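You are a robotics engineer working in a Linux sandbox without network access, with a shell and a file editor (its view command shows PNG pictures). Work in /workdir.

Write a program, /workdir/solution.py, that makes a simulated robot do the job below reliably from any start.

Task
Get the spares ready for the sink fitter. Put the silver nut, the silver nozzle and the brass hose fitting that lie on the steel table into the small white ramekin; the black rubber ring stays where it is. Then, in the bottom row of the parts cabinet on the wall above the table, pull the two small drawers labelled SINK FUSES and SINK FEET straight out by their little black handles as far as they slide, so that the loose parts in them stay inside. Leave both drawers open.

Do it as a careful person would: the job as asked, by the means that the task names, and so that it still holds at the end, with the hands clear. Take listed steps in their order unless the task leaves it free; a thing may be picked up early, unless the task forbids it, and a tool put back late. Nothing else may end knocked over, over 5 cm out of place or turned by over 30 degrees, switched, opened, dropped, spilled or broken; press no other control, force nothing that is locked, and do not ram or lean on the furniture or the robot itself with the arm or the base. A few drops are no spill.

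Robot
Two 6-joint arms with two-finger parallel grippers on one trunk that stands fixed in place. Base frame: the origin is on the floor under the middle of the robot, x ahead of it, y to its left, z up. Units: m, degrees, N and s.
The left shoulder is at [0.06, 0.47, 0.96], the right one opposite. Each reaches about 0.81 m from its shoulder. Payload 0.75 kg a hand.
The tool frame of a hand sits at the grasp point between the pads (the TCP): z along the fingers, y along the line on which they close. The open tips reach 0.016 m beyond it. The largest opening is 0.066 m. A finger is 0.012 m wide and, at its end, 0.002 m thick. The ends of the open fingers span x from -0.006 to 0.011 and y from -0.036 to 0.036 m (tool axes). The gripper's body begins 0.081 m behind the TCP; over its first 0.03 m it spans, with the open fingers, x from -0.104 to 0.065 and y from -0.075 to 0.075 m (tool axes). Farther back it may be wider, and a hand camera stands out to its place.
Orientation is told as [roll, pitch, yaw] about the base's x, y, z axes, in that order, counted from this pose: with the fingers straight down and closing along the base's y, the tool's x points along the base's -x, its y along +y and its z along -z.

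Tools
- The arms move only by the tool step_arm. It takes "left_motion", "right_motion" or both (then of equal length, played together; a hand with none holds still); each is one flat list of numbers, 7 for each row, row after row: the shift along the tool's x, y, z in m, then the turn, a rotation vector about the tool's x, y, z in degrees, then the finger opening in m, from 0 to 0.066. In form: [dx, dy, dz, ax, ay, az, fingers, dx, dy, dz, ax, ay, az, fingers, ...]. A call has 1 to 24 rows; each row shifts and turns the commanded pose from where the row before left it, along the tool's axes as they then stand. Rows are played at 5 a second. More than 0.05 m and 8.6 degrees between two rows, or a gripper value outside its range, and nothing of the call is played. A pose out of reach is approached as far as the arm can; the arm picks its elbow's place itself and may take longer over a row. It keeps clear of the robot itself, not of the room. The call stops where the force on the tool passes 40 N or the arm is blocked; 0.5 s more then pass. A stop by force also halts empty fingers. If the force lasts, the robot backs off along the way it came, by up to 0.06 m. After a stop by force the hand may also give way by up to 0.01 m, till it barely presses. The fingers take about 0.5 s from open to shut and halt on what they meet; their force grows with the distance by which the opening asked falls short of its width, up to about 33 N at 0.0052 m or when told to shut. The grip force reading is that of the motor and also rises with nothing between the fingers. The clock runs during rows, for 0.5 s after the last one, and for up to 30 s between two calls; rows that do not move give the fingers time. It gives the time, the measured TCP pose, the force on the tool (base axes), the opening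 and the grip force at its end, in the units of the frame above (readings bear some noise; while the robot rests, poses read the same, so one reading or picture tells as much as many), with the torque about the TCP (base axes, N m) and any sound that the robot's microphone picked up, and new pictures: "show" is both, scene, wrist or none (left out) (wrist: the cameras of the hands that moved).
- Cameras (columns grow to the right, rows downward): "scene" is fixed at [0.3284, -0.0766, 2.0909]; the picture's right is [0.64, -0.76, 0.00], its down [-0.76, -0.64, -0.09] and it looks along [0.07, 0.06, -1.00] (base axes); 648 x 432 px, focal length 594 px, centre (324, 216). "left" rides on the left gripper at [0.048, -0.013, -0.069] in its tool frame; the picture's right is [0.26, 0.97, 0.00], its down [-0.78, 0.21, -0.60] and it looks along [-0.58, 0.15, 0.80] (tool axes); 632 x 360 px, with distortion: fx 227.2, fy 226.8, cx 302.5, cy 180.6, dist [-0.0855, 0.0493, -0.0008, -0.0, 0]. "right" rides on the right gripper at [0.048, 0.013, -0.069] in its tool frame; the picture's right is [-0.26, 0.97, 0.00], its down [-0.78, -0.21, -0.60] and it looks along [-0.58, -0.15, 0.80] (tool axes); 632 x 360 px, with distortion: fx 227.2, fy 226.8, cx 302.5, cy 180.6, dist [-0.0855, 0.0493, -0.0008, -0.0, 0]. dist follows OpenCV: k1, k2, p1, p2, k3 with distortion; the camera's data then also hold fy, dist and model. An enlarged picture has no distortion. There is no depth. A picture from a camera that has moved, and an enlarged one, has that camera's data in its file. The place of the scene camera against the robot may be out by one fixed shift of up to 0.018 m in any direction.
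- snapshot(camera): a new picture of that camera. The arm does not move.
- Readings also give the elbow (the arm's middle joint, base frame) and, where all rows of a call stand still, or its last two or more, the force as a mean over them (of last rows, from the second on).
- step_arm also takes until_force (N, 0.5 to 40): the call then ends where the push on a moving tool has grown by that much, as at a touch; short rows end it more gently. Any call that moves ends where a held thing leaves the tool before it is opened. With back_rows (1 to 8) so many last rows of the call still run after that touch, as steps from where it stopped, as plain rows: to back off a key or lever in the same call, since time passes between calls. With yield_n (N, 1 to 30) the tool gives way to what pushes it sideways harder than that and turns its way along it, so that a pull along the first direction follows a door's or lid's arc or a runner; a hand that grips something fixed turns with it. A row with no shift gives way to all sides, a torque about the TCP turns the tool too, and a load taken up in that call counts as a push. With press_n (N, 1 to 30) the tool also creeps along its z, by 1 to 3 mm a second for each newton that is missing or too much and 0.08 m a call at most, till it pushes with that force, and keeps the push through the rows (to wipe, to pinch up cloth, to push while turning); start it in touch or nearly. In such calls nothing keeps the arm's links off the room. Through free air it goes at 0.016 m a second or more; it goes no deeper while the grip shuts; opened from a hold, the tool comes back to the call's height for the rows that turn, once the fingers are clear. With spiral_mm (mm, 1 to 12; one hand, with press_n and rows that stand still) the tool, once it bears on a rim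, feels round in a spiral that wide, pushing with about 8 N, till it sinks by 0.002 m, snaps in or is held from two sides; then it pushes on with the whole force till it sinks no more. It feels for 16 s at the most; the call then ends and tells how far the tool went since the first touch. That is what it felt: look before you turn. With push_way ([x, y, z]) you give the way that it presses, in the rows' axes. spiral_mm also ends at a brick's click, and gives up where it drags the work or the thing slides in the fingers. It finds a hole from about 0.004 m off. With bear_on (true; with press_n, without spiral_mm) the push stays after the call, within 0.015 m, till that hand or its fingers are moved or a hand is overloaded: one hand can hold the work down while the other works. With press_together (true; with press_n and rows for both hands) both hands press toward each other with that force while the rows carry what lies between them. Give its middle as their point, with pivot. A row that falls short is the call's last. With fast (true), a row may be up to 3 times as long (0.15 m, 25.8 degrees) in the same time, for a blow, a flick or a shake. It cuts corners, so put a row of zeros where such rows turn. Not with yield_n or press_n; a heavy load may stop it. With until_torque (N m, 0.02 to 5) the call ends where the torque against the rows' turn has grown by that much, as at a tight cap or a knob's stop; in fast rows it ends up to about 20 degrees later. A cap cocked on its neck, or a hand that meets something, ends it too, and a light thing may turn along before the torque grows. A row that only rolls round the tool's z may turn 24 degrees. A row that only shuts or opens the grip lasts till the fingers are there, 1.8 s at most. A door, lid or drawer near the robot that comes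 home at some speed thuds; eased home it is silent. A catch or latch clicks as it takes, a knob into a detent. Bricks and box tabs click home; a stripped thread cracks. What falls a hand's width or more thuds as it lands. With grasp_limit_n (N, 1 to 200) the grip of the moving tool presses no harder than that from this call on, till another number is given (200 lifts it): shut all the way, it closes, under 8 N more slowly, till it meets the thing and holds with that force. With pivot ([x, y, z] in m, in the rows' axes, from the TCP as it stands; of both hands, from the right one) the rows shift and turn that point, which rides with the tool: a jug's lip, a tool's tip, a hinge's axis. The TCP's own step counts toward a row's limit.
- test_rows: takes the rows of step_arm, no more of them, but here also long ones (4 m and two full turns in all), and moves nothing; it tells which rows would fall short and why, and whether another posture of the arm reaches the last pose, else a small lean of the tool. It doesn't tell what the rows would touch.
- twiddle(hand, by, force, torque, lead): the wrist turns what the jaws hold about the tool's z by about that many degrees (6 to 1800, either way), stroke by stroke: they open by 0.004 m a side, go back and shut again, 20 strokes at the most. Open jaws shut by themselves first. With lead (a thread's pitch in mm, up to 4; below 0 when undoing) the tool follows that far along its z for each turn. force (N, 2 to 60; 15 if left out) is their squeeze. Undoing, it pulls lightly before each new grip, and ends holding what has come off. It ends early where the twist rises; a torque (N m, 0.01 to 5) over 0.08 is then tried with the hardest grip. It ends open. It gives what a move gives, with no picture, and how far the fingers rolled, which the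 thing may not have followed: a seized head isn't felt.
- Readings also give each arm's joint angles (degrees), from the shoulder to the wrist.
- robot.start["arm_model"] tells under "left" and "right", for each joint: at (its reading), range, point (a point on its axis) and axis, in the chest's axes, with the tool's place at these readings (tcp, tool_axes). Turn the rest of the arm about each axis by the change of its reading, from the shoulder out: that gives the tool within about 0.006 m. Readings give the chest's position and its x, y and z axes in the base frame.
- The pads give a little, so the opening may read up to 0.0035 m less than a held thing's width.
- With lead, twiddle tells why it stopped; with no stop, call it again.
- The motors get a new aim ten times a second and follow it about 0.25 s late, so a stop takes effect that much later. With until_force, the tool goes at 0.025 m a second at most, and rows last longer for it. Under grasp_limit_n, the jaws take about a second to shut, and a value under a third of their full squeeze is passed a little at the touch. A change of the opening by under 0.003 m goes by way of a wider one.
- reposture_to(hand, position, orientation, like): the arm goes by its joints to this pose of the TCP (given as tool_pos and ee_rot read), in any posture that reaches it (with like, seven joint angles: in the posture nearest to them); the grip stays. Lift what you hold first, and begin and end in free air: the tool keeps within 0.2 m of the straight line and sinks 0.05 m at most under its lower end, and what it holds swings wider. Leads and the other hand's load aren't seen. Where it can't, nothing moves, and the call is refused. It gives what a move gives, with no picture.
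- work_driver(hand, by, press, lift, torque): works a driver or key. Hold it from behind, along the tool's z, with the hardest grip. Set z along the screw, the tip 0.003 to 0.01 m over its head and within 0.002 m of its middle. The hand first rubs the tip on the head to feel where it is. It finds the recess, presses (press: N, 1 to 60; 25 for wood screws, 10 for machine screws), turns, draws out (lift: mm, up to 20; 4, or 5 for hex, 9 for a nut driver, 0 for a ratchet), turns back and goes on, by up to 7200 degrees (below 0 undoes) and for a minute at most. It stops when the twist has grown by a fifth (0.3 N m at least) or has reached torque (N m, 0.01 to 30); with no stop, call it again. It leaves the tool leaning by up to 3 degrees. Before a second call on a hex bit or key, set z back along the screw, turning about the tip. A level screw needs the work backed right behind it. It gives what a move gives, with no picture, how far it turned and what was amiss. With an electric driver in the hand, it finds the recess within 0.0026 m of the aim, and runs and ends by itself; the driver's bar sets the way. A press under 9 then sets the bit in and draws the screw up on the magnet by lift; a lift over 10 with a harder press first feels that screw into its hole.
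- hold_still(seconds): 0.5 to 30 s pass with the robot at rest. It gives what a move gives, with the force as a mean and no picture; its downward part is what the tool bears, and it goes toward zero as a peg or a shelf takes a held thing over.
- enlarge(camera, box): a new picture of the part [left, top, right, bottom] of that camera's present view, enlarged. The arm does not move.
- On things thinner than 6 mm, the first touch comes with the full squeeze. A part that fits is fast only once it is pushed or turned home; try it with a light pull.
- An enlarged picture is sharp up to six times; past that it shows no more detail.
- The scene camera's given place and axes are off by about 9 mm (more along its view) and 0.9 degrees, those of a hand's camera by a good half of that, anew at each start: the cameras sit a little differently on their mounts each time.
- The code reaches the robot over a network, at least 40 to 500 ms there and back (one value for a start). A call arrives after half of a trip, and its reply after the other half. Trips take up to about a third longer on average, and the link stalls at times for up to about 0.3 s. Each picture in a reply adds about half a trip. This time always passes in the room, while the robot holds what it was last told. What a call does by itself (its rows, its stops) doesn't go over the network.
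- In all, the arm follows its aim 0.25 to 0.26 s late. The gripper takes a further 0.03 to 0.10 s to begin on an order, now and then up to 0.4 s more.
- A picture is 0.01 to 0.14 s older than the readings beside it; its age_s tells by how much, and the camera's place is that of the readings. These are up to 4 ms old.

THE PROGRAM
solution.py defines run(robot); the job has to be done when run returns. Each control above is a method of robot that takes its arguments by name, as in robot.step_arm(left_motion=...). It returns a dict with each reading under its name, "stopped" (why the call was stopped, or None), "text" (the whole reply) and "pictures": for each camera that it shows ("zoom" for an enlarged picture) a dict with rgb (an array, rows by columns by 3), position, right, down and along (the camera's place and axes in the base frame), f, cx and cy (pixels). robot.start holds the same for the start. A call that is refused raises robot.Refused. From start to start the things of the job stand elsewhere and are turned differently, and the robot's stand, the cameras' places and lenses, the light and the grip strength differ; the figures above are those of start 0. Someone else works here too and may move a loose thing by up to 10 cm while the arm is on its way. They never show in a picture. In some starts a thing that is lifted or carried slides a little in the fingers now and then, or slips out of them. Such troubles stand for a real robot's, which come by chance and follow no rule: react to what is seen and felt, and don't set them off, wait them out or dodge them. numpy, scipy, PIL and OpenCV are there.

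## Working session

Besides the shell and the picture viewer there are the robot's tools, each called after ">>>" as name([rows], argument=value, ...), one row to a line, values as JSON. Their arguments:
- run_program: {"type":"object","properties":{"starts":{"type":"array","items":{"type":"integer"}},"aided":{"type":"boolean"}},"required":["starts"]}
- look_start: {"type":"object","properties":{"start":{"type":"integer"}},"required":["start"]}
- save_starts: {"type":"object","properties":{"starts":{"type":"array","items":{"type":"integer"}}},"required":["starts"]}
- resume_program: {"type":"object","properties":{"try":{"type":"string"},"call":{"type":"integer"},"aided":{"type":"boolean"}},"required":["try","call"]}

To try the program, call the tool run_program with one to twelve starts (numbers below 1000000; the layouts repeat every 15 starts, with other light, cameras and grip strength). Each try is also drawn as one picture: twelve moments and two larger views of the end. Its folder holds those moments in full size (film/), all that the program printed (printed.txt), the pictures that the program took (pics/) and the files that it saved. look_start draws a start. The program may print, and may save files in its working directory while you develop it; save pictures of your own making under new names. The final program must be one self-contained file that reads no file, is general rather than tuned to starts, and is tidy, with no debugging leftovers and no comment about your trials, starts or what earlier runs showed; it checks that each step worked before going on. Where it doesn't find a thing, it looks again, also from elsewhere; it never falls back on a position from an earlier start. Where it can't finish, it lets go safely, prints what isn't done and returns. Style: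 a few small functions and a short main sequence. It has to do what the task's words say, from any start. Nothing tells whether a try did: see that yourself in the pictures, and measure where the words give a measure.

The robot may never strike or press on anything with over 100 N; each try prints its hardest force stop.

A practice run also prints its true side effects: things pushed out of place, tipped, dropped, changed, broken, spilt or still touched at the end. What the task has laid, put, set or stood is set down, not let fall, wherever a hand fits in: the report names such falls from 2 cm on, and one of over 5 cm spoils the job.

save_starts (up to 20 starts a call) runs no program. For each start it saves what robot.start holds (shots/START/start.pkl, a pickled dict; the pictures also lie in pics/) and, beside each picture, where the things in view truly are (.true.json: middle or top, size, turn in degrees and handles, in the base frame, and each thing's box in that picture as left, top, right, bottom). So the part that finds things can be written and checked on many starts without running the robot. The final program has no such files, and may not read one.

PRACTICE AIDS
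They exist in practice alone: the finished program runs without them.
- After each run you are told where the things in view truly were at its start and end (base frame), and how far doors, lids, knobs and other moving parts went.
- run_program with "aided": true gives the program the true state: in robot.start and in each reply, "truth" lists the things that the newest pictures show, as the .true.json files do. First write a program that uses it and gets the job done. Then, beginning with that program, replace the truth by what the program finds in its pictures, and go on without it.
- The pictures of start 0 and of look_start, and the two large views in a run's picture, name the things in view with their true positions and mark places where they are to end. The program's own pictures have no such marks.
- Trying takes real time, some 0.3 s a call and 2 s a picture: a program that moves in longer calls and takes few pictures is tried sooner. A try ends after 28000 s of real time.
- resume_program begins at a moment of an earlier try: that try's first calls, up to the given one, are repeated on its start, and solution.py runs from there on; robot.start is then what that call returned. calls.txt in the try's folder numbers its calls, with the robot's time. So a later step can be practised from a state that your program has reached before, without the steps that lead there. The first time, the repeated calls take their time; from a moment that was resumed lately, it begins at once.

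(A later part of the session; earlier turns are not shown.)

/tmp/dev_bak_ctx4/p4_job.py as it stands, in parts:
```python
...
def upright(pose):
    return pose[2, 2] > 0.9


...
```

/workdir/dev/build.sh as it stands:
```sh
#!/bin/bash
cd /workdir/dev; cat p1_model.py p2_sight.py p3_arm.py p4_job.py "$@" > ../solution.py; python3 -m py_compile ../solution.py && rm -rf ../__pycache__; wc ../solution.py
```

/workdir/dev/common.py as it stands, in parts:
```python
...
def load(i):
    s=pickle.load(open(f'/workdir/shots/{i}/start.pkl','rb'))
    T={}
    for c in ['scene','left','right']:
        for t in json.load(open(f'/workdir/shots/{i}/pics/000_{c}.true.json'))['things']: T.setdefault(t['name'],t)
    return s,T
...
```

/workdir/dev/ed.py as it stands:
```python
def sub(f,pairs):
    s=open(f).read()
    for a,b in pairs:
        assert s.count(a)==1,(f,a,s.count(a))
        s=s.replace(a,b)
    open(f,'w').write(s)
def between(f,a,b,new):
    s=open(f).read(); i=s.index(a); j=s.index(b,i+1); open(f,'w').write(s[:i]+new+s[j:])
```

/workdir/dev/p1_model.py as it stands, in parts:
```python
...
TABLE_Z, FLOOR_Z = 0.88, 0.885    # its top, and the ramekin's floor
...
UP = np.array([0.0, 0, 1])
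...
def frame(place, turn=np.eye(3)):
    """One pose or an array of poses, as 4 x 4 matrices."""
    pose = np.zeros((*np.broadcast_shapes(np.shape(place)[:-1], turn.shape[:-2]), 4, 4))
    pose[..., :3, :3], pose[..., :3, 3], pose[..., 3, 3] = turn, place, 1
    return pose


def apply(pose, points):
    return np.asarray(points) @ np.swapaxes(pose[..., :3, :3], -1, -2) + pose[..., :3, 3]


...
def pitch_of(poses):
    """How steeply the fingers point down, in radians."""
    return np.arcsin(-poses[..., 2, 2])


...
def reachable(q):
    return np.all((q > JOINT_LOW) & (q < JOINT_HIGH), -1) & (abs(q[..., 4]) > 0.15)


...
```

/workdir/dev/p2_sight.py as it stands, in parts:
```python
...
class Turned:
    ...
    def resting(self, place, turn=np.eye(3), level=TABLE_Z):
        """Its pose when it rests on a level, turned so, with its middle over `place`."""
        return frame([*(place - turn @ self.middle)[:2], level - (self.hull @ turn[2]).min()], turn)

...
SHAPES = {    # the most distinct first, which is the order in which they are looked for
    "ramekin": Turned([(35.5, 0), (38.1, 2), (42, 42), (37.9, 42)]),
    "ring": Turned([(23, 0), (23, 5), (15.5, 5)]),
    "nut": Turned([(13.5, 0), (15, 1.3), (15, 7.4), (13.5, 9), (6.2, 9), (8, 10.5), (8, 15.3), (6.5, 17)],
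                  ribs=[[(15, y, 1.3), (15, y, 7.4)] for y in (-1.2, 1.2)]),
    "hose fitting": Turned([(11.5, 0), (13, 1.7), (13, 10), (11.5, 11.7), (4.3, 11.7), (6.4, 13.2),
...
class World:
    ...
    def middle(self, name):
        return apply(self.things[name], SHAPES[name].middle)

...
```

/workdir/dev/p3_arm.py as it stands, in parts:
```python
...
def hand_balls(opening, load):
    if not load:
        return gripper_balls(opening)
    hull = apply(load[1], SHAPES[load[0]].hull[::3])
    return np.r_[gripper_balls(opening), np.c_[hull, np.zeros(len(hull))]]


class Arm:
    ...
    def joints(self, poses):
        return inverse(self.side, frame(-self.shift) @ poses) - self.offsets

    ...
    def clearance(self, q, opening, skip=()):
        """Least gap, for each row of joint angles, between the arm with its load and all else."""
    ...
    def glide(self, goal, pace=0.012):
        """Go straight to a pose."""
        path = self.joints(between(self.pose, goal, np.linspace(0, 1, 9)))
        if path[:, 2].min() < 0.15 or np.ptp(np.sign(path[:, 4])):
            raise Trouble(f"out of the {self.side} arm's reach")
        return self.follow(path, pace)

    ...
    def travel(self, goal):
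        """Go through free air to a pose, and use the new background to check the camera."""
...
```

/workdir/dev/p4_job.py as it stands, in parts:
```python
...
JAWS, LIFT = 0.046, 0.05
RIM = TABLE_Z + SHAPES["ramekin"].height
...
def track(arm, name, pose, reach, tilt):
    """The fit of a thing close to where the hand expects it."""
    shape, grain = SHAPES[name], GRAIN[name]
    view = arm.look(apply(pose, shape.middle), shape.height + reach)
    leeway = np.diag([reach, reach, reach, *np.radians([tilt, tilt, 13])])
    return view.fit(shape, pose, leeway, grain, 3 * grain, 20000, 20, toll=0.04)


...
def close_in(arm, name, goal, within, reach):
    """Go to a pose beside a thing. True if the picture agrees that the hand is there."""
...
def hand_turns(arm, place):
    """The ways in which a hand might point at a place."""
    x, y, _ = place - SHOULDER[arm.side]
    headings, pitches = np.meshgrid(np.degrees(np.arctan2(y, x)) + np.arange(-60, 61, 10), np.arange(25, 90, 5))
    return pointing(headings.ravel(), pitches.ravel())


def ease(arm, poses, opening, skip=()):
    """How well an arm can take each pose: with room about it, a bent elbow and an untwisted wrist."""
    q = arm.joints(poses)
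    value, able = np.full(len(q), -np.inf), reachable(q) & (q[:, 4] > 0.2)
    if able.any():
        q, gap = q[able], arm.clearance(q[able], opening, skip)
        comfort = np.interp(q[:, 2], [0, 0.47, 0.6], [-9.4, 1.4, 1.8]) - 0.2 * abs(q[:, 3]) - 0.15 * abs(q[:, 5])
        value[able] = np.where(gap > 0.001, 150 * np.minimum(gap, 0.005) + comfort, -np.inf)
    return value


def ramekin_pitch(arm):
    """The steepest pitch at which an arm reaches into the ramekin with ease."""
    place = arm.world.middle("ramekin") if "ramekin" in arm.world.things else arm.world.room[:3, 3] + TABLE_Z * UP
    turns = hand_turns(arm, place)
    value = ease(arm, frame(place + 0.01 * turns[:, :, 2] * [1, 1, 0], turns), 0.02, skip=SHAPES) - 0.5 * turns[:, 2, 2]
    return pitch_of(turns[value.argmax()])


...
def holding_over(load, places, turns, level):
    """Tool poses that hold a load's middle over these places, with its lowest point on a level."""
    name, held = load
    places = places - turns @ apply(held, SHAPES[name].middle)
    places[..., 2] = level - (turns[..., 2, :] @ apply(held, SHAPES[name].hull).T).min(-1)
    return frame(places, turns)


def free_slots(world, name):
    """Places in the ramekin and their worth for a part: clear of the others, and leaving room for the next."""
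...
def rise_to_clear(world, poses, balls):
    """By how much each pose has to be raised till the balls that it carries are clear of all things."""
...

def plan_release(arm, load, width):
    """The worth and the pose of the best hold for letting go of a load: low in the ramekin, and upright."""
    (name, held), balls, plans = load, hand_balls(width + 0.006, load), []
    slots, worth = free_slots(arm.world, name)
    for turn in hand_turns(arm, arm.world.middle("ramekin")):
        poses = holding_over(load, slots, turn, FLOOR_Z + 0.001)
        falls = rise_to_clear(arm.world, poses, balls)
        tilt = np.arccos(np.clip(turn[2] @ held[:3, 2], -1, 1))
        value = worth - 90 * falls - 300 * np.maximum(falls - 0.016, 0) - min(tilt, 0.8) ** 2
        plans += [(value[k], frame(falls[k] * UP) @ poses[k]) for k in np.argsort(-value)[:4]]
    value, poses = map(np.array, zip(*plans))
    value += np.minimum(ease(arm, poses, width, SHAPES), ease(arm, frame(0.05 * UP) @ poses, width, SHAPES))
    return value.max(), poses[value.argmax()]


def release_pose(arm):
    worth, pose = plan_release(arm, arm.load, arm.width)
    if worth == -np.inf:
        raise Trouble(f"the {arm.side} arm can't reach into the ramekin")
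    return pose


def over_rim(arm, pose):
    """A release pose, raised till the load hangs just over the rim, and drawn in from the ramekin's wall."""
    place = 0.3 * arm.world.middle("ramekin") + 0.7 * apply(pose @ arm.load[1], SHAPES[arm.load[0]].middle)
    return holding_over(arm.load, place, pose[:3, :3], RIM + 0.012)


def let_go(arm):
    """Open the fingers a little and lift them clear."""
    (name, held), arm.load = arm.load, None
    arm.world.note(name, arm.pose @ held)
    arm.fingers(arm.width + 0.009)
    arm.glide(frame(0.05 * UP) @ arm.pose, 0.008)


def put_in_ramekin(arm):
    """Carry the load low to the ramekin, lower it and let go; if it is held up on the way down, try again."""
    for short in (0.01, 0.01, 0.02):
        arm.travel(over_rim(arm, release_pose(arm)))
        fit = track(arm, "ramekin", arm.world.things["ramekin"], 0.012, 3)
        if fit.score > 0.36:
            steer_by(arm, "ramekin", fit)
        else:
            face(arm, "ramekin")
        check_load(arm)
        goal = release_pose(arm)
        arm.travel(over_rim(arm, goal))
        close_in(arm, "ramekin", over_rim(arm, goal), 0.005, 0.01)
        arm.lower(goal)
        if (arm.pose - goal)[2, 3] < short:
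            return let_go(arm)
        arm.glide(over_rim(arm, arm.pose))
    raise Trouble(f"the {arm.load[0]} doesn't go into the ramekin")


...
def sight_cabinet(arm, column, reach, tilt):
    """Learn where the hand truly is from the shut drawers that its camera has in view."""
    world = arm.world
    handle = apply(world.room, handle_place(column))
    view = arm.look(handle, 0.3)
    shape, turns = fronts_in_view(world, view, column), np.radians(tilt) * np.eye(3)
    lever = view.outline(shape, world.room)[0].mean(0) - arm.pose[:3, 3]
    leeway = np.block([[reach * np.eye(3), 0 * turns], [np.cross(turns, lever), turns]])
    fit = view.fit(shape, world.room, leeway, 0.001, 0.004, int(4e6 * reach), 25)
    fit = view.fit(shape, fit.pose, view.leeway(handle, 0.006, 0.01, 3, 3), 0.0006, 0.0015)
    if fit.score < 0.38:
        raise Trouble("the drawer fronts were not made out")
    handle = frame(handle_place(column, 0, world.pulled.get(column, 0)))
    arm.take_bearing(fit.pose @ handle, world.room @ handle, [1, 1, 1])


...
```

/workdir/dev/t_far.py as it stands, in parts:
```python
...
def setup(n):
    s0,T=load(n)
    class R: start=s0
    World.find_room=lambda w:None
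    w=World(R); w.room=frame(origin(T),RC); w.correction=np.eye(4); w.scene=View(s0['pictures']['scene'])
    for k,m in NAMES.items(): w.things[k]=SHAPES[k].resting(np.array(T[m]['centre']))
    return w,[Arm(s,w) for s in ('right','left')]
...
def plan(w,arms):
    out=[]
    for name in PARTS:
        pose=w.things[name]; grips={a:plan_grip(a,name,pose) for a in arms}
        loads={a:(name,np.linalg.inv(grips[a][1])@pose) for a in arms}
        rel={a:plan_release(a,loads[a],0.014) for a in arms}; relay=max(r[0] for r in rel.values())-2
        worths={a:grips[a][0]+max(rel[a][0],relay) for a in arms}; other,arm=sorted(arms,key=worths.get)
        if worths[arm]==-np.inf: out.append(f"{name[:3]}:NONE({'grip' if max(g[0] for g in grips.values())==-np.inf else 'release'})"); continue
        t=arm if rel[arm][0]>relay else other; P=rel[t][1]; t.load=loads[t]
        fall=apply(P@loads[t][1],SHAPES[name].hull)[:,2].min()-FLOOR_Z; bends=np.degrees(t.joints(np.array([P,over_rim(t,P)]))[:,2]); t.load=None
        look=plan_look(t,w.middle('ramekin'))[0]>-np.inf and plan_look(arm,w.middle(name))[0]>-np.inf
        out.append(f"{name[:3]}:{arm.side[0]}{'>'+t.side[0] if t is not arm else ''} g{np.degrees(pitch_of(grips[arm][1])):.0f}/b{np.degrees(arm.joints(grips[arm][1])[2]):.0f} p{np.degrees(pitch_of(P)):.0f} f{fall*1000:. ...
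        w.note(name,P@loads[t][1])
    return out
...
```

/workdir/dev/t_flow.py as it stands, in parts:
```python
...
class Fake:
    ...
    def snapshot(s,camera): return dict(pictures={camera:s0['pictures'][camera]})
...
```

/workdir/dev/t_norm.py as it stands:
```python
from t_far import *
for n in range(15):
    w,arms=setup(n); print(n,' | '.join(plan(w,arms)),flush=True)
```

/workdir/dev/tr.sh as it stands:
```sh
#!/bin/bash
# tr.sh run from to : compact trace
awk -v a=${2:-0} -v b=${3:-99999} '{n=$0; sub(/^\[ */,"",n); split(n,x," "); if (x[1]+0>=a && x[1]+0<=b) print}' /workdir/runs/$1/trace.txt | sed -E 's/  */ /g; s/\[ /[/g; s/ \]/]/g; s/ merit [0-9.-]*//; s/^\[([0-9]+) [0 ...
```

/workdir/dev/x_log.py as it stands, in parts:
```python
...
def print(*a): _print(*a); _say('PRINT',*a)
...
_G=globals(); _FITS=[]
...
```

```bash
cd /workdir/dev; export OMP_NUM_THREADS=1 OPENBLAS_NUM_THREADS=1; python3 - <<'E'
from ed import *
between('p4_job.py','def ease(arm','def ramekin_pitch','''def comfort(q):
    """How well an arm holds each posture: with a bent elbow and an untwisted wrist."""
    value = np.interp(q[:, 2], [0, 0.47, 0.6], [-9.4, 1.4, 1.8]) - 0.2 * abs(q[:, 3]) - 0.15 * abs(q[:, 5])
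    return np.where(reachable(q) & (q[:, 4] > 0.2), value, -np.inf)


def ease(arm, poses, opening, skip=()):
    """How well an arm can take each pose: in comfort, and with room about it."""
    q = arm.joints(poses)
    value = comfort(q)
    able = value > -np.inf
    if able.any():
        gap = arm.clearance(q[able], opening, skip)
        value[able] += np.where(gap > 0.001, 150 * np.minimum(gap, 0.005), -np.inf)
    return value


''')
between('p4_job.py','def plan_release','def release_pose','''def over_rim(world, load, poses):
    """Release poses, raised till the load hangs just over the rim, and drawn in from the ramekin's wall."""
    places = 0.3 * world.middle("ramekin") + 0.7 * apply(poses @ load[1], SHAPES[load[0]].middle)
    return holding_over(load, places, poses[..., :3, :3], RIM + 0.012)


def plan_release(arm, load, width):
    """The worth and the pose of the best hold for letting go of a load: low in the ramekin, and upright."""
    world, (name, held), balls, plans = arm.world, load, hand_balls(width + 0.006, load), []
    slots, worth = free_slots(world, name)
    for turn in hand_turns(arm, world.middle("ramekin")):
        poses = holding_over(load, slots, turn, FLOOR_Z + 0.001)
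        falls = rise_to_clear(world, poses, balls)
        tilt = np.arccos(np.clip(turn[2] @ held[:3, 2], -1, 1))
        value = worth - 90 * falls - 300 * np.maximum(falls - 0.016, 0) - min(tilt, 0.8) ** 2
        ranks = np.argsort(-value - comfort(arm.joints(over_rim(world, load, poses))))
        plans += [(value[k], frame(falls[k] * UP) @ poses[k]) for k in ranks[:4]]
    value, poses = map(np.array, zip(*plans))
    ways = poses, over_rim(world, load, poses), frame(LIFT * UP) @ poses
    value += np.min([ease(arm, way, width, SHAPES) for way in ways], 0)
    return value.max(), poses[value.argmax()]


''')
between('p4_job.py','def over_rim(arm, pose)','def let_go','')
sub('p4_job.py',[('np.arange(25, 90, 5))','np.arange(15, 90, 5))'),
('    arm.glide(frame(0.05 * UP) @ arm.pose, 0.008)','    arm.glide(frame(LIFT * UP) @ arm.pose, 0.008)'),
('''    for short in (0.01, 0.01, 0.02):
        arm.travel(over_rim(arm, release_pose(arm)))
        fit = track(arm, "ramekin", arm.world.things["ramekin"], 0.012, 3)''','''    world = arm.world
    for short in (0.01, 0.01, 0.02):
        arm.travel(over_rim(world, arm.load, release_pose(arm)))
        fit = track(arm, "ramekin", world.things["ramekin"], 0.012, 3)'''),
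('''        arm.travel(over_rim(arm, goal))
        close_in(arm, "ramekin", over_rim(arm, goal), 0.005, 0.01)''','''        arm.travel(over_rim(world, arm.load, goal))
        close_in(arm, "ramekin", over_rim(world, arm.load, goal), 0.005, 0.01)'''),
('arm.glide(over_rim(arm, arm.pose))','arm.glide(over_rim(world, arm.load, arm.pose))')])
sub('t_far.py',[('over_rim(t,P)','over_rim(w,t.load,P)')])
E
cat vis.py | head -20; grep -n over_rim *.py | grep -v p4_job; time python3 t_norm.py | tee /tmp/norm_after.txt; python3 t_far.py ramekin 0.74 30
```

```text
import sys,pickle,time,re,glob
for _f in ('p1_model','p2_sight','p3_arm','p4_job'): exec(compile(open(f'/workdir/dev/{_f}.py').read(),f'/workdir/dev/{_f}.py','exec'))
from common import load,origin,RC,save
np.set_printoptions(suppress=True,linewidth=200)
NAMES={'nut':'wash arm nut','nozzle':'rinse nozzle','hose fitting':'hose tail','ramekin':'ramekin'}
def entries(runs,pat=''):
    for d in sorted(glob.glob(f'/workdir/runs/{runs}')):
        try: L=pickle.load(open(d+'/log.pkl','rb'))
        except FileNotFoundError: continue
        for k,e in enumerate(L):
            if re.search(pat,f"{k}:{e['tag']}"): e['id']=f"{d.split('/')[-1].replace('_start','_')}#{k}"; yield e
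def view_of(e):
    P=e['pose']; return View(dict(rgb=cv2.imdecode(e['jpg'],1)[...,::-1].copy(),f=e['f'],cx=e['centre'][0]+.5,cy=e['centre'][1]+.5,position=P[:3,3],right=P[:3,0],down=P[:3,1],along=P[:3,2]))
def draw(view,shape,pose,im=None,k=1,col=(255,0,0)):
    if im is None: im=cv2.resize(view.rgb,None,fx=k,fy=k,interpolation=cv2.INTER_CUBIC)
    for u in (view.project(view.outline(shape,pose)[0])+.5)*k-.5:
        if np.all(abs(u)<5000): cv2.circle(im,(int(u[0]*16),int(u[1]*16)),9,col,-1,cv2.LINE_AA,4)
    return im
def crop(view,shape,pose,size=260,rad=0.028,text='',over=True):
    c=apply(pose,[0,0,getattr(shape,'height',0)/2]); u=view.project(c); r=rad*view.f/((c-view.eye)@view.pose[:3,2]); k=size/2/r
t_far.py:28:        fall=apply(P@loads[t][1],SHAPES[name].hull)[:,2].min()-FLOOR_Z; bends=np.degrees(t.joints(np.array([P,over_rim(w,t.load,P)]))[:,2]); t.load=None
0 nut:l g55/b46 p45 f1 b41 | noz:l g55/b78 p55 f12 b36 | hos:l g35/b34 p50 f6 b37
1 nut:l g70/b52 p60 f1 b45 | noz:r g50/b103 p40 f10 b36 | hos:r g45/b80 p45 f7 b38
2 nut:r g50/b103 p40 f4 b35 | noz:r g45/b82 p45 f17 b35 | hos:r g50/b92 p40 f6 b46
3 nut:l g70/b64 p65 f1 b43 | noz:l g65/b50 p75 f1 b34 | hos:l g55/b48 p65 f6 b46
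4 nut:l g60/b41 p55 f1 b38 | noz:r g40/b76 p30 f15 b42 | hos:r g35/b42 p40 f7 b36
5 nut:l g40/b73 p30 f13 b40 | noz:l g35/b45 p40 f17 b36 | hos:l g40/b64 p35 f9 b43
6 nut:l g40/b53 p30 f13 b37 | noz:r g50/b55 p35 f15 b33 | hos:l g40/b59 p35 f9 b41
7 nut:l g50/b70 p45 f2 b34 | noz:l g50/b60 p50 f17 b36 | hos:r>l g35/b46 p45 f5 b42
8 nut:r g55/b75 p50 f1 b40 | noz:r g50/b48 p55 f11 b42 | hos:r g55/b80 p45 f5 b48
9 nut:l g45/b48 p40 f7 b36 | noz:l g35/b45 p45 f16 b39 | hos:r g40/b60 p20 f9 b25
10 nut:l g70/b52 p65 f1 b39 | noz:l g50/b48 p70 f2 b37 | hos:l g50/b49 p55 f5 b57
11 nut:r g50/b103 p30 f11 b37 | noz:r g40/b67 p40 f17 b33 | hos:r g40/b60 p35 f7 b37
12 nut:r g55/b103 p50 f1 b38 | noz:l g50/b40 p50 f1 b65 | hos:r g50/b50 p55 f1 b39
13 nut:r g55/b107 p30 f10 b33 | noz:r g40/b67 p35 f17 b35 | hos:r g40/b77 p35 f9 b36
14 nut:r g50/b106 p40 f4 b40 | noz:l g35/b39 p45 f3 b39 | hos:l g50/b63 p55 f3 b31
0 0 r761 u,n [321.  -4.]  nut:l g40/b65 p30 f19 b36 | noz:l g45/b87 p25 f17 b32 | hos:l g35/b34 p20 f9 b32
0 300 r749 u,n [224. -30.]  nut:r g50/b103 p35 f16 b35 | noz:l g45/b87 p25 f19 b34 | hos:r g45/b84 p30 f5 b31
0 330 r778 u,n [276. -30.]  nut:l g40/b65 p25 f19 b33 | noz:l g45/b87 p20 f19 b29 | hos:l g35/b34 p15 f10 b31
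2 30 r802 u,n [ 266. -100.]  nut:r g50/b103 p15 f19 b27 | noz:r g45/b82 p15 f19 b18 | hos:r g50/b92 p15 f17 b21
2 60 r781 u,n [254. -50.]  nut:r g50/b103 p25 f18 b31 | noz:l g45/b82 p20 f19 b27 | hos:r g50/b92 p15 f11 b30
2 90 r740 u,n [218. -13.]  nut:r g50/b103 p30 f11 b34 | noz:l g45/b82 p35 f15 b33 | hos:r g50/b92 p35 f7 b38
5 0 r764 u,n [336.  -3.]  nut:l g40/b73 p30 f19 b34 | noz:l g35/b45 p20 f18 b31 | hos:l g40/b64 p20 f8 b35
5 270 r754 u,n [220. -84.]  nut:r g50/b109 p30 f17 b40 | noz:r g40/b71 p25 f17 b35 | hos:r g45/b92 p25 f6 b35
5 300 r804 u,n [272. -80.]  nut:r g50/b109 p15 f19 b26 | noz:r g40/b71 p15 f23 b21 | hos:r g45/b92 p15 f16 b19
5 330 r804 u,n [314. -50.]  nut:l g40/b73 p15 f21 b24 | noz:l g35/b45 p15 f25 b26 | hos:l g40/b64 p15 f25 b23
6 0 r757 u,n [333. 103.]  nut:l g40/b53 p30 f19 b38 | noz:l g40/b67 p25 f17 b34 | hos:l g40/b59 p25 f7 b31
6 270 r763 u,n [227.   8.]  nut:r g50/b100 p30 f17 b35 | noz:r g50/b55 p25 f17 b32 | hos:r g45/b77 p20 f7 b34
6 300 r810 u,n [278.  19.]  nut:r g50/b100 p15 f19 b19 | noz:r g50/b55 p15 f26 b22 | hos:r g45/b77 p15 f22 b17
6 330 r802 u,n [317.  54.]  nut:l g40/b53 p15 f20 b27 | noz:l g40/b67 p15 f20 b18 | hos:l g40/b59 p15 f25 b27
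7 240 r770 u,n [300. -18.]  nut:l g45/b76 p30 f18 b30 | noz:l g40/b71 p20 f18 b31 | hos:r>l g35/b46 p15 f13 b31
7 270 r791 u,n [351. -28.]  nut:l g45/b76 p20 f19 b29 | noz:l g40/b71 p15 f20 b27 | hos:r>l g35/b46 p15 f26 b27
7 300 r789 u,n [400. -11.]  nut:l g45/b76 p20 f19 b30 | noz:l g40/b71 p15 f19 b30 | hos:r>l g35/b46 p15 f24 b28
7 330 r764 u,n [434.  28.]  nut:l g45/b76 p30 f18 b34 | noz:l g40/b71 p20 f18 b35 | hos:r>l g35/b46 p20 f10 b31
8 300 r742 u,n [210. -74.]  nut:r g45/b85 p30 f12 b33 | noz:r g45/b55 p35 f17 b38 | hos:r g45/b90 p35 f8 b33
8 330 r763 u,n [239. -31.]  nut:r g45/b85 p30 f18 b34 | noz:r g45/b55 p25 f18 b32 | hos:l g40/b67 p25 f9 b31
9 240 r785 u,n [257.  46.]  nut:l g40/b54 p15 f20 b28 | noz:l g35/b44 p15 f20 b21 | hos:r g40/b60 p15 f19 b29
9 270 r805 u,n [309.  48.]  nut:l g40/b54 p15 f20 b24 | noz:l g35/b44 p15 f25 b26 | hos:r>l g40/b60 p15 f30 b19
9 300 r788 u,n [352.  77.]  nut:l g40/b54 p20 f20 b31 | noz:l g35/b44 p15 f20 b28 | hos:r>l g40/b60 p15 f15 b25
9 330 r750 u,n [376. 123.]  nut:l g40/b54 p25 f15 b34 | noz:l g35/b44 p35 f17 b34 | hos:r>l g40/b60 p30 f8 b33
11 0 r750 u,n [293.  52.]  nut:l g35/b37 p25 f16 b34 | noz:l g45/b50 p35 f15 b35 | hos:l g40/b78 p25 f8 b34
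11 240 r762 u,n [ 211. -101.]  nut:r g50/b103 p30 f17 b36 | noz:r g40/b67 p20 f18 b36 | hos:r g40/b60 p20 f8 b35
11 270 r805 u,n [261. -86.]  nut:r g50/b103 p15 f19 b24 | noz:r g40/b67 p15 f23 b21 | hos:r g40/b60 p15 f26 b21
11 300 r831 u,n [296. -48.]  nut:NONE(release) | noz:NONE(release) | hos:NONE(release)
11 330 r801 u,n [308.   2.]  nut:l g35/b37 p15 f21 b27 | noz:l g45/b50 p15 f19 b19 | hos:l g40/b78 p15 f24 b28
13 210 r743 u,n [ 189. -107.]  nut:r g55/b107 p35 f16 b39 | noz:r g40/b67 p30 f16 b34 | hos:r g40/b77 p25 f5 b37
13 240 r792 u,n [ 241. -106.]  nut:r g55/b107 p20 f18 b29 | noz:r g40/b67 p15 f20 b26 | hos:r g40/b77 p15 f19 b27
13 270 r827 u,n [285. -79.]  nut:NONE(release) | noz:NONE(release) | hos:NONE(release)
13 300 r837 u,n [311. -34.]  nut:NONE(release) | noz:NONE(release) | hos:NONE(release)
13 330 r786 u,n [310.  18.]  nut:l g40/b55 p25 f19 b27 | noz:l g40/b66 p15 f20 b29 | hos:r>l g40/b77 p15 f14 b26
14 240 r746 u,n [221. -33.]  nut:r g50/b106 p25 f14 b37 | noz:r g50/b88 p35 f16 b34 | hos:l g40/b74 p30 f7 b27
14 270 r747 u,n [262.  -1.]  nut:l g40/b40 p25 f15 b36 | noz:l g35/b39 p35 f17 b36 | hos:l g40/b74 p30 f9 b36
103 [0.704 0.759 0.799 0.805 0.837]
real	1m39.560s
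user	1m36.836s
sys	0m0.615s
```

```bash
cd /workdir/dev; export OMP_NUM_THREADS=1 OPENBLAS_NUM_THREADS=1; python3 - <<'E'
from ed import *
sub('p4_job.py',[('''    value += np.min([ease(arm, way, width, SHAPES) for way in ways], 0)
''','''    value += np.min([ease(arm, way, width, SHAPES) for way in ways], 0) + 8 * np.minimum(pitch_of(poses) - 0.5, 0)
''')])
E
cat > /tmp/t9.py <<'E'
import sys; sys.path.insert(0,'/workdir/dev')
from t_far import *
w,arms=setup(9); print(' | '.join(plan(w,arms)))
w,arms=setup(9); w.things['ramekin']=SHAPES['ramekin'].resting(np.array([0.738,0.042,0.9])); print(' | '.join(plan(w,arms)))
E
python3 /tmp/t9.py; ./build.sh x_log.py x_fault.py; ./tr.sh 034_start9 | head -60
```

```text
nut:l g45/b48 p40 f7 b36 | noz:l g35/b45 p45 f16 b39 | hos:r>l g40/b60 p45 f4 b33
nut:l g40/b54 p15 f20 b27 | noz:l g35/b44 p15 f25 b26 | hos:r>l g40/b60 p15 f26 b21
 1536  9095 78845 ../solution.py
0 ## FAULT ['nodrawers', None]
0 room [542.4 -229.2 0] 44.6
1 back_off right [-34.5 36.4 0]
3 calibrate#0 right 0.92 mount [-0.8 1.6 12.4]
3 travel right at [151.4 -218.8 1055.9] pitch 75 q [70 -16 107 0 74 -0] miss [2.8 0 -1.1] lead [-3.6 -2.7 2.4] F [3.9, 9.1, 7.7] w 0.0659 bend 107
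5 calibrate#1 left 0.98 mount [-4.4 -3.9 -3.5]
5 travel left at [151.4 218.8 1055.9] pitch 75 q [-70 -16 107 -0 74 0] miss [3.2 2.1 -3.8] lead [-4.4 -0.7 5.3] F [4.4, -10.1, 5.9] w 0.066 bend 107
12 survey#2 cpu 7s rame 0.54 e[-4 -4]; ring 0.67; nut 0.51 e[-1 -4]; hose 0.57 e[-8 -4]; nozz 0.57 e[-7 -4]
13 fingers 0.0100 moved [-2.6 -0.3 -0.5] lead [-1.8 -0.5 5.9] F [2.5, -8.5, 4.5] w 0.0092 bend 108
14 travel left at [607.3 144.8 987.6] pitch 60 q [-34 52 35 10 64 -21] miss [2.2 1.5 -6.2] lead [1.4 -0.5 4.7] F [-25.2, 16.5, -6.5] w 0.0092 bend 34
15 find#3 ramekin r40 score 0.77 shift [3.4 11 -3.3] tilt 3.0
15 spot True offsets [-1.2 -0.1 -0.1 1.9 -0.6 0.8] shift [-2.4 -4.7 -0.1]
15 == take_hold left ['nut']
16 fingers 0.0460 moved [-0.2 -0.5 1.2] lead [0.7 -0.1 4.5] F [-17.5, 11.0, -3.9] w 0.0465 bend 34
17 TRUTH MOVED ramekin [95 -30 0] tilt 0
17 travel left at [511.3 22.1 975.1] pitch 60 q [-44 50 41 1 59 -7] miss [-0.2 0 -5.7] lead [-3.2 -0.8 26.5] F [23.7, -21.0, 2.9] w 0.0465 bend 41
18 find#4 nut r20 score 0.64 shift [-3.2 0.7 0.6] tilt 0.7
18 spot True offsets [-0.8 -0.1 -0.1 2.1 -0.8 0.9] shift [-3.3 -8.3 -0.6]
19 travel left at [477.4 -25.8 952.9] pitch 45 q [-48 45 62 -3 30 1] miss [-0 1.3 1.4] lead [-3.5 -1.4 26.5] F [17.4, -17.0, -1.2] w 0.0465 bend 62
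19 settle None calls 0 miss [-0 1.3 1.4] deg 0.2 lead [-3.5 -1.4 26.5] F [17.4, -17.0, -1.2] w 0.0465 bend 62
20 pause moved [-0.1 -0 0.1]
21 track#5 nut r16 score 0.61 shift [4.9 1.4 0.2] tilt 0.5
22 settle None calls 1 miss [-2.8 -0.9 0.7] deg 0.6 lead [1.5 -1 5.7] F [-16.7, 17.0, -0.5] w 0.0465 bend 54
23 pause moved [1.3 -0.7 1.7]
24 track#6 nut r8 score 0.54 shift [0.1 -0.3 0.1] tilt 0.4
27 settle None calls 3 miss [0.6 -0.2 -0.6] deg 0.6 lead [-2.1 -3.4 31] F [20.8, -22.1, -2.4] w 0.0465 bend 47
28 pause moved [-0.1 0.1 -0.3]
29 track#7 nut r4 score 0.48 shift [-0.1 -0.3 0.1] tilt 0.3
33 settle None calls 4 miss [1.2 -0.8 3.1] deg 0.8 lead [-1.3 0.2 -0.2] F [4.3, -4.8, 6.5] w 0.0465 bend 47
34 pause moved [0.2 0.5 -0.8]
35 track#8 nut r4 score 0.45 shift [0.2 -0.3 -0.2] tilt 0.2
39 settle None calls 4 miss [-0 -0.3 -1.3] deg 0.6 lead [-2.9 -3 3.2] F [7.3, -6.7, 5.4] w 0.0465 bend 47
40 pause moved [-0.3 0.5 -0.7]
41 track#9 nut r4 score 0.49 shift [-0.1 0.2 -0.2] tilt 0.4
43 settle None calls 2 miss [-0.3 -0.4 0.7] deg 0.6 lead [1.3 -2.3 19.9] F [-11.6, 12.4, -4.5] w 0.0465 bend 47
44 pause moved [0.1 -0 0.4]
45 track#10 nut r4 score 0.42 shift [-1.3 0.7 0.7] tilt 0.7
46 fingers 0.0230 moved [-1.5 -0.7 1.2] lead [-0 -2.8 20.2] F [5.4, -5.5, 0.1] w 0.0233 bend 47
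48 fingers 0.0000 moved [0.2 -0 -0.5] lead [-0.9 -1 0.5] F [1.9, -4.3, 6.2] w 0.0145 bend 47
48 picked offsets [-1.2 0 -0.2 3.1 -1 -0.4] shift [-5.3 -7.1 -0.9]
53 TRUTH MOVED hose tail [129 -32 329] tilt 0
53 TRUTH MOVED drain seal [-6 -234 329] tilt 0
54 TRUTH MOVED hose tail [-129 32 -329] tilt 0
54 TRUTH MOVED drain seal [6 234 -329] tilt 0
55 survey#11 cpu 1s rame 0.58 e[-9 -6]
56 == put_in_ramekin left []
57 travel left at [505.6 -60.1 957.9] pitch 45 q [-48 55 42 -4 39 1] miss [1.8 1 2.3] lead [-3.3 -1.6 33.2] F [22.6, -23.5, -0.2] w 0.0145 bend 42
57 == set_down left []
61 lower miss [0.4 -1 3.7] lead [-1 -2.6 15.8] F [-4.0, 3.3, -2.0] w 0.0145 bend 47
61 LETGO nut believed [-220.1 -97.5] gap -5 tilt 1 true [-228 -98] gap -5 tilt 0
62 fingers 0.0235 moved [-0.4 0.2 -0.3] lead [-0.6 -2.8 16.1] F [-3.5, 5.8, -2.1] w 0.0236 bend 47
63 PRINT the left arm can't reach into the ramekin
64 travel left at [151.7 209.2 1057.2] pitch 74 q [-70 -16 107 0 74 -0] miss [-3.7 0.1 7.2] lead [-1.8 2.5 4.3] F [5.0, -11.1, 5.6] w 0.0236 bend 107
71 survey#12 cpu 7s rame 0.58 e[-7 -6]; ring 0.67; nut 0.50 e[0 -5]; hose 0.56 e[-8 -4]; nozz 0.57 e[-6 -4]
71 PRINT the nozzle or the ramekin is out of reach
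78 survey#13 cpu 6s rame 0.58 e[-7 -6]; ring 0.66; nut 0.50 e[-0 -5]; hose 0.56 e[-8 -4]; nozz 0.57 e[-7 -4]
78 PRINT the hose fitting or the ramekin is out of reach
85 survey#14 cpu 7s rame 0.57 e[-7 -6]; ring 0.66; nut 0.50 e[-0 -5]; hose 0.56 e[-8 -4]; nozz 0.57 e[-5 -4]
85 PRINT the nut or the ramekin is out of reach
92 survey#15 cpu 6s rame 0.58 e[-6 -6]; ring 0.66; nut 0.50 e[0 -5]; hose 0.56 e[-8 -4]; nozz 0.57 e[-5 -4]
```

>>> run_program(starts=[9], aided=true)

```text
start 9: the program ran to its end; ended at 388 s after 207 calls; force stops 0; side effects: none; picture: runs/035_start9/film.png
truly, at the start (base frame, m): wash arm nut middle [0.508, -0.057, 0.888], turned 20.0 degrees; ramekin middle [0.643, 0.072, 0.901], turned -101.0 degrees; rinse nozzle middle [0.579, -0.039, 0.892], turned -123.0 degrees; hose tail middle [0.615, -0.088, 0.899], turned 115.0 degrees; sink fuses drawer middle [0.689, -0.219, 1.223], slid to -0.0 (shut 0.0, open 0.13); sink feet drawer middle [0.615, -0.293, 1.223], slid to -0.0 (shut 0.0, open 0.13); can crusher ram middle [0.419, -0.518, 1.201], slid to 0.0 (shut 0.0, open 0.112); measuring jug middle [0.479, 0.62, 0.945], turned 45.0 degrees; glass feet drawer middle [0.615, -0.293, 1.308], slid to 0.0 (shut 0.0, open 0.13); sponge middle [0.601, 0.559, 0.896]; pot feet drawer middle [0.615, -0.293, 1.393], slid to -0.0 (shut 0.0, open 0.13)
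truly, at the end (base frame, m): wash arm nut middle [0.65, 0.066, 0.894], turned 41.0 degrees; ramekin middle [0.642, 0.074, 0.901], turned -100.0 degrees; rinse nozzle middle [0.622, 0.071, 0.898], turned -119.0 degrees; hose tail middle [0.636, 0.092, 0.905], turned 134.0 degrees; sink fuses drawer middle [0.689, -0.219, 1.223], slid to -0.0 (shut 0.0, open 0.13); sink feet drawer middle [0.615, -0.293, 1.223], slid to -0.0 (shut 0.0, open 0.13); can crusher ram middle [0.419, -0.518, 1.201], slid to 0.0 (shut 0.0, open 0.112)
truly, parts that move: sink fuses drawer slides from 0 (shut) to 130 (open) mm: -0 at the start, -0 to -0 on the way, -0 at the end; sink feet drawer slides from 0 (shut) to 130 (open) mm: -0 at the start, -0 to -0 on the way, -0 at the end; can crusher ram slides from 0 (shut) to 112 (open) mm: 0 at the start, 0 to 0 on the way, 0 at the end; glass feet drawer slides from 0 (shut) to 130 (open) mm: 0 at the start, 0 to 0 on the way, 0 at the end; pot feet drawer slides from 0 (shut) to 130 (open) mm: -0 at the start, -0 to -0 on the way, -0 at the end; sink seals drawer slides from 0 (shut) to 130 (open) mm: 0 at the start, 0 to 0 on the way, 0 at the end; sink tails drawer slides from 0 (shut) to 130 (open) mm: 0 at the start, 0 to 0 on the way, 0 at the end; sink nuts drawer slides from 0 (shut) to 130 (open) mm: -0 at the start, -0 to -0 on the way, -0 at the end
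Not done: SINK FUSES is not fully open; SINK FEET is not fully open.
```

```bash
cd /workdir; sed -n 60,70p runs/034_start9/calls.txt | cut -c1-200; ls runs/034_start9; cat > dev/x_resume.py <<'E'


# ================================================================ dev: begin from a resumed call
_run3=run
def run(robot):
    start=dict(robot.start); start['pictures']=dict(start.get('pictures') or {})
    for camera in ('left','right','scene'):
        reply=robot.snapshot(camera=camera); pictures={**start['pictures'],**reply['pictures']}; start.update(reply); start['pictures']=pictures
    class R:
        Refused=robot.Refused
        def __getattr__(s,k): return getattr(robot,k)
    r=R(); r.start=start; _G['open_drawers']=lambda arm:[]
    _run3(r)
E
cd dev; ./build.sh x_log.py x_resume.py
```

```text
60 94.3 s step_arm
61 95.2 s step_arm
62 96.8 s step_arm
63 99.5 s step_arm
64 104.1 s step_arm
65 104.3 s snapshot
66 104.7 s enlarge
67 105.0 s enlarge
68 105.4 s enlarge
69 105.7 s enlarge
70 106.1 s enlarge
calls.txt
film
film.png
log.pkl
pics
printed.txt
solution.py
trace.txt
 1498  8991 77217 ../solution.py
```

>>> resume_program(try="034_start9", call=65, aided=true)

```text
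start 9: the program ran to its end; ended at 498 s after 220 calls; force stops 0; side effects: none; picture: runs/036_start9/film.png
truly, at the start (base frame, m): wash arm nut middle [0.508, -0.057, 0.888], turned 20.0 degrees; ramekin middle [0.643, 0.072, 0.901], turned -101.0 degrees; rinse nozzle middle [0.579, -0.039, 0.892], turned -123.0 degrees; hose tail middle [0.615, -0.088, 0.899], turned 115.0 degrees; sink fuses drawer middle [0.689, -0.219, 1.223], slid to -0.0 (shut 0.0, open 0.13); sink feet drawer middle [0.615, -0.293, 1.223], slid to -0.0 (shut 0.0, open 0.13); can crusher ram middle [0.419, -0.518, 1.201], slid to 0.0 (shut 0.0, open 0.112); measuring jug middle [0.479, 0.62, 0.945], turned 45.0 degrees; glass feet drawer middle [0.615, -0.293, 1.308], slid to 0.0 (shut 0.0, open 0.13); sponge middle [0.601, 0.559, 0.896]; pot feet drawer middle [0.615, -0.293, 1.393], slid to -0.0 (shut 0.0, open 0.13)
truly, at the end (base frame, m): wash arm nut middle [0.739, 0.039, 0.894], turned 52.0 degrees; ramekin middle [0.738, 0.042, 0.901], turned -99.0 degrees; rinse nozzle middle [0.727, 0.063, 0.902], turned -100.0 degrees; hose tail middle [0.715, 0.033, 0.915], turned 130.0 degrees; sink fuses drawer middle [0.689, -0.219, 1.223], slid to -0.0 (shut 0.0, open 0.13); sink feet drawer middle [0.615, -0.293, 1.223], slid to -0.0 (shut 0.0, open 0.13); can crusher ram middle [0.419, -0.518, 1.201], slid to 0.0 (shut 0.0, open 0.112)
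truly, parts that move: sink fuses drawer slides from 0 (shut) to 130 (open) mm: -0 at the start, -0 to -0 on the way, -0 at the end; sink feet drawer slides from 0 (shut) to 130 (open) mm: -0 at the start, -0 to -0 on the way, -0 at the end; can crusher ram slides from 0 (shut) to 112 (open) mm: 0 at the start, 0 to 0 on the way, 0 at the end; glass feet drawer slides from 0 (shut) to 130 (open) mm: 0 at the start, 0 to 0 on the way, 0 at the end; pot feet drawer slides from 0 (shut) to 130 (open) mm: -0 at the start, -0 to -0 on the way, -0 at the end; sink seals drawer slides from 0 (shut) to 130 (open) mm: 0 at the start, 0 to 0 on the way, 0 at the end; sink tails drawer slides from 0 (shut) to 130 (open) mm: 0 at the start, 0 to 0 on the way, 0 at the end; sink nuts drawer slides from 0 (shut) to 130 (open) mm: -0 at the start, -0 to -0 on the way, -0 at the end
Not done: SINK FUSES is not fully open; SINK FEET is not fully open.
```

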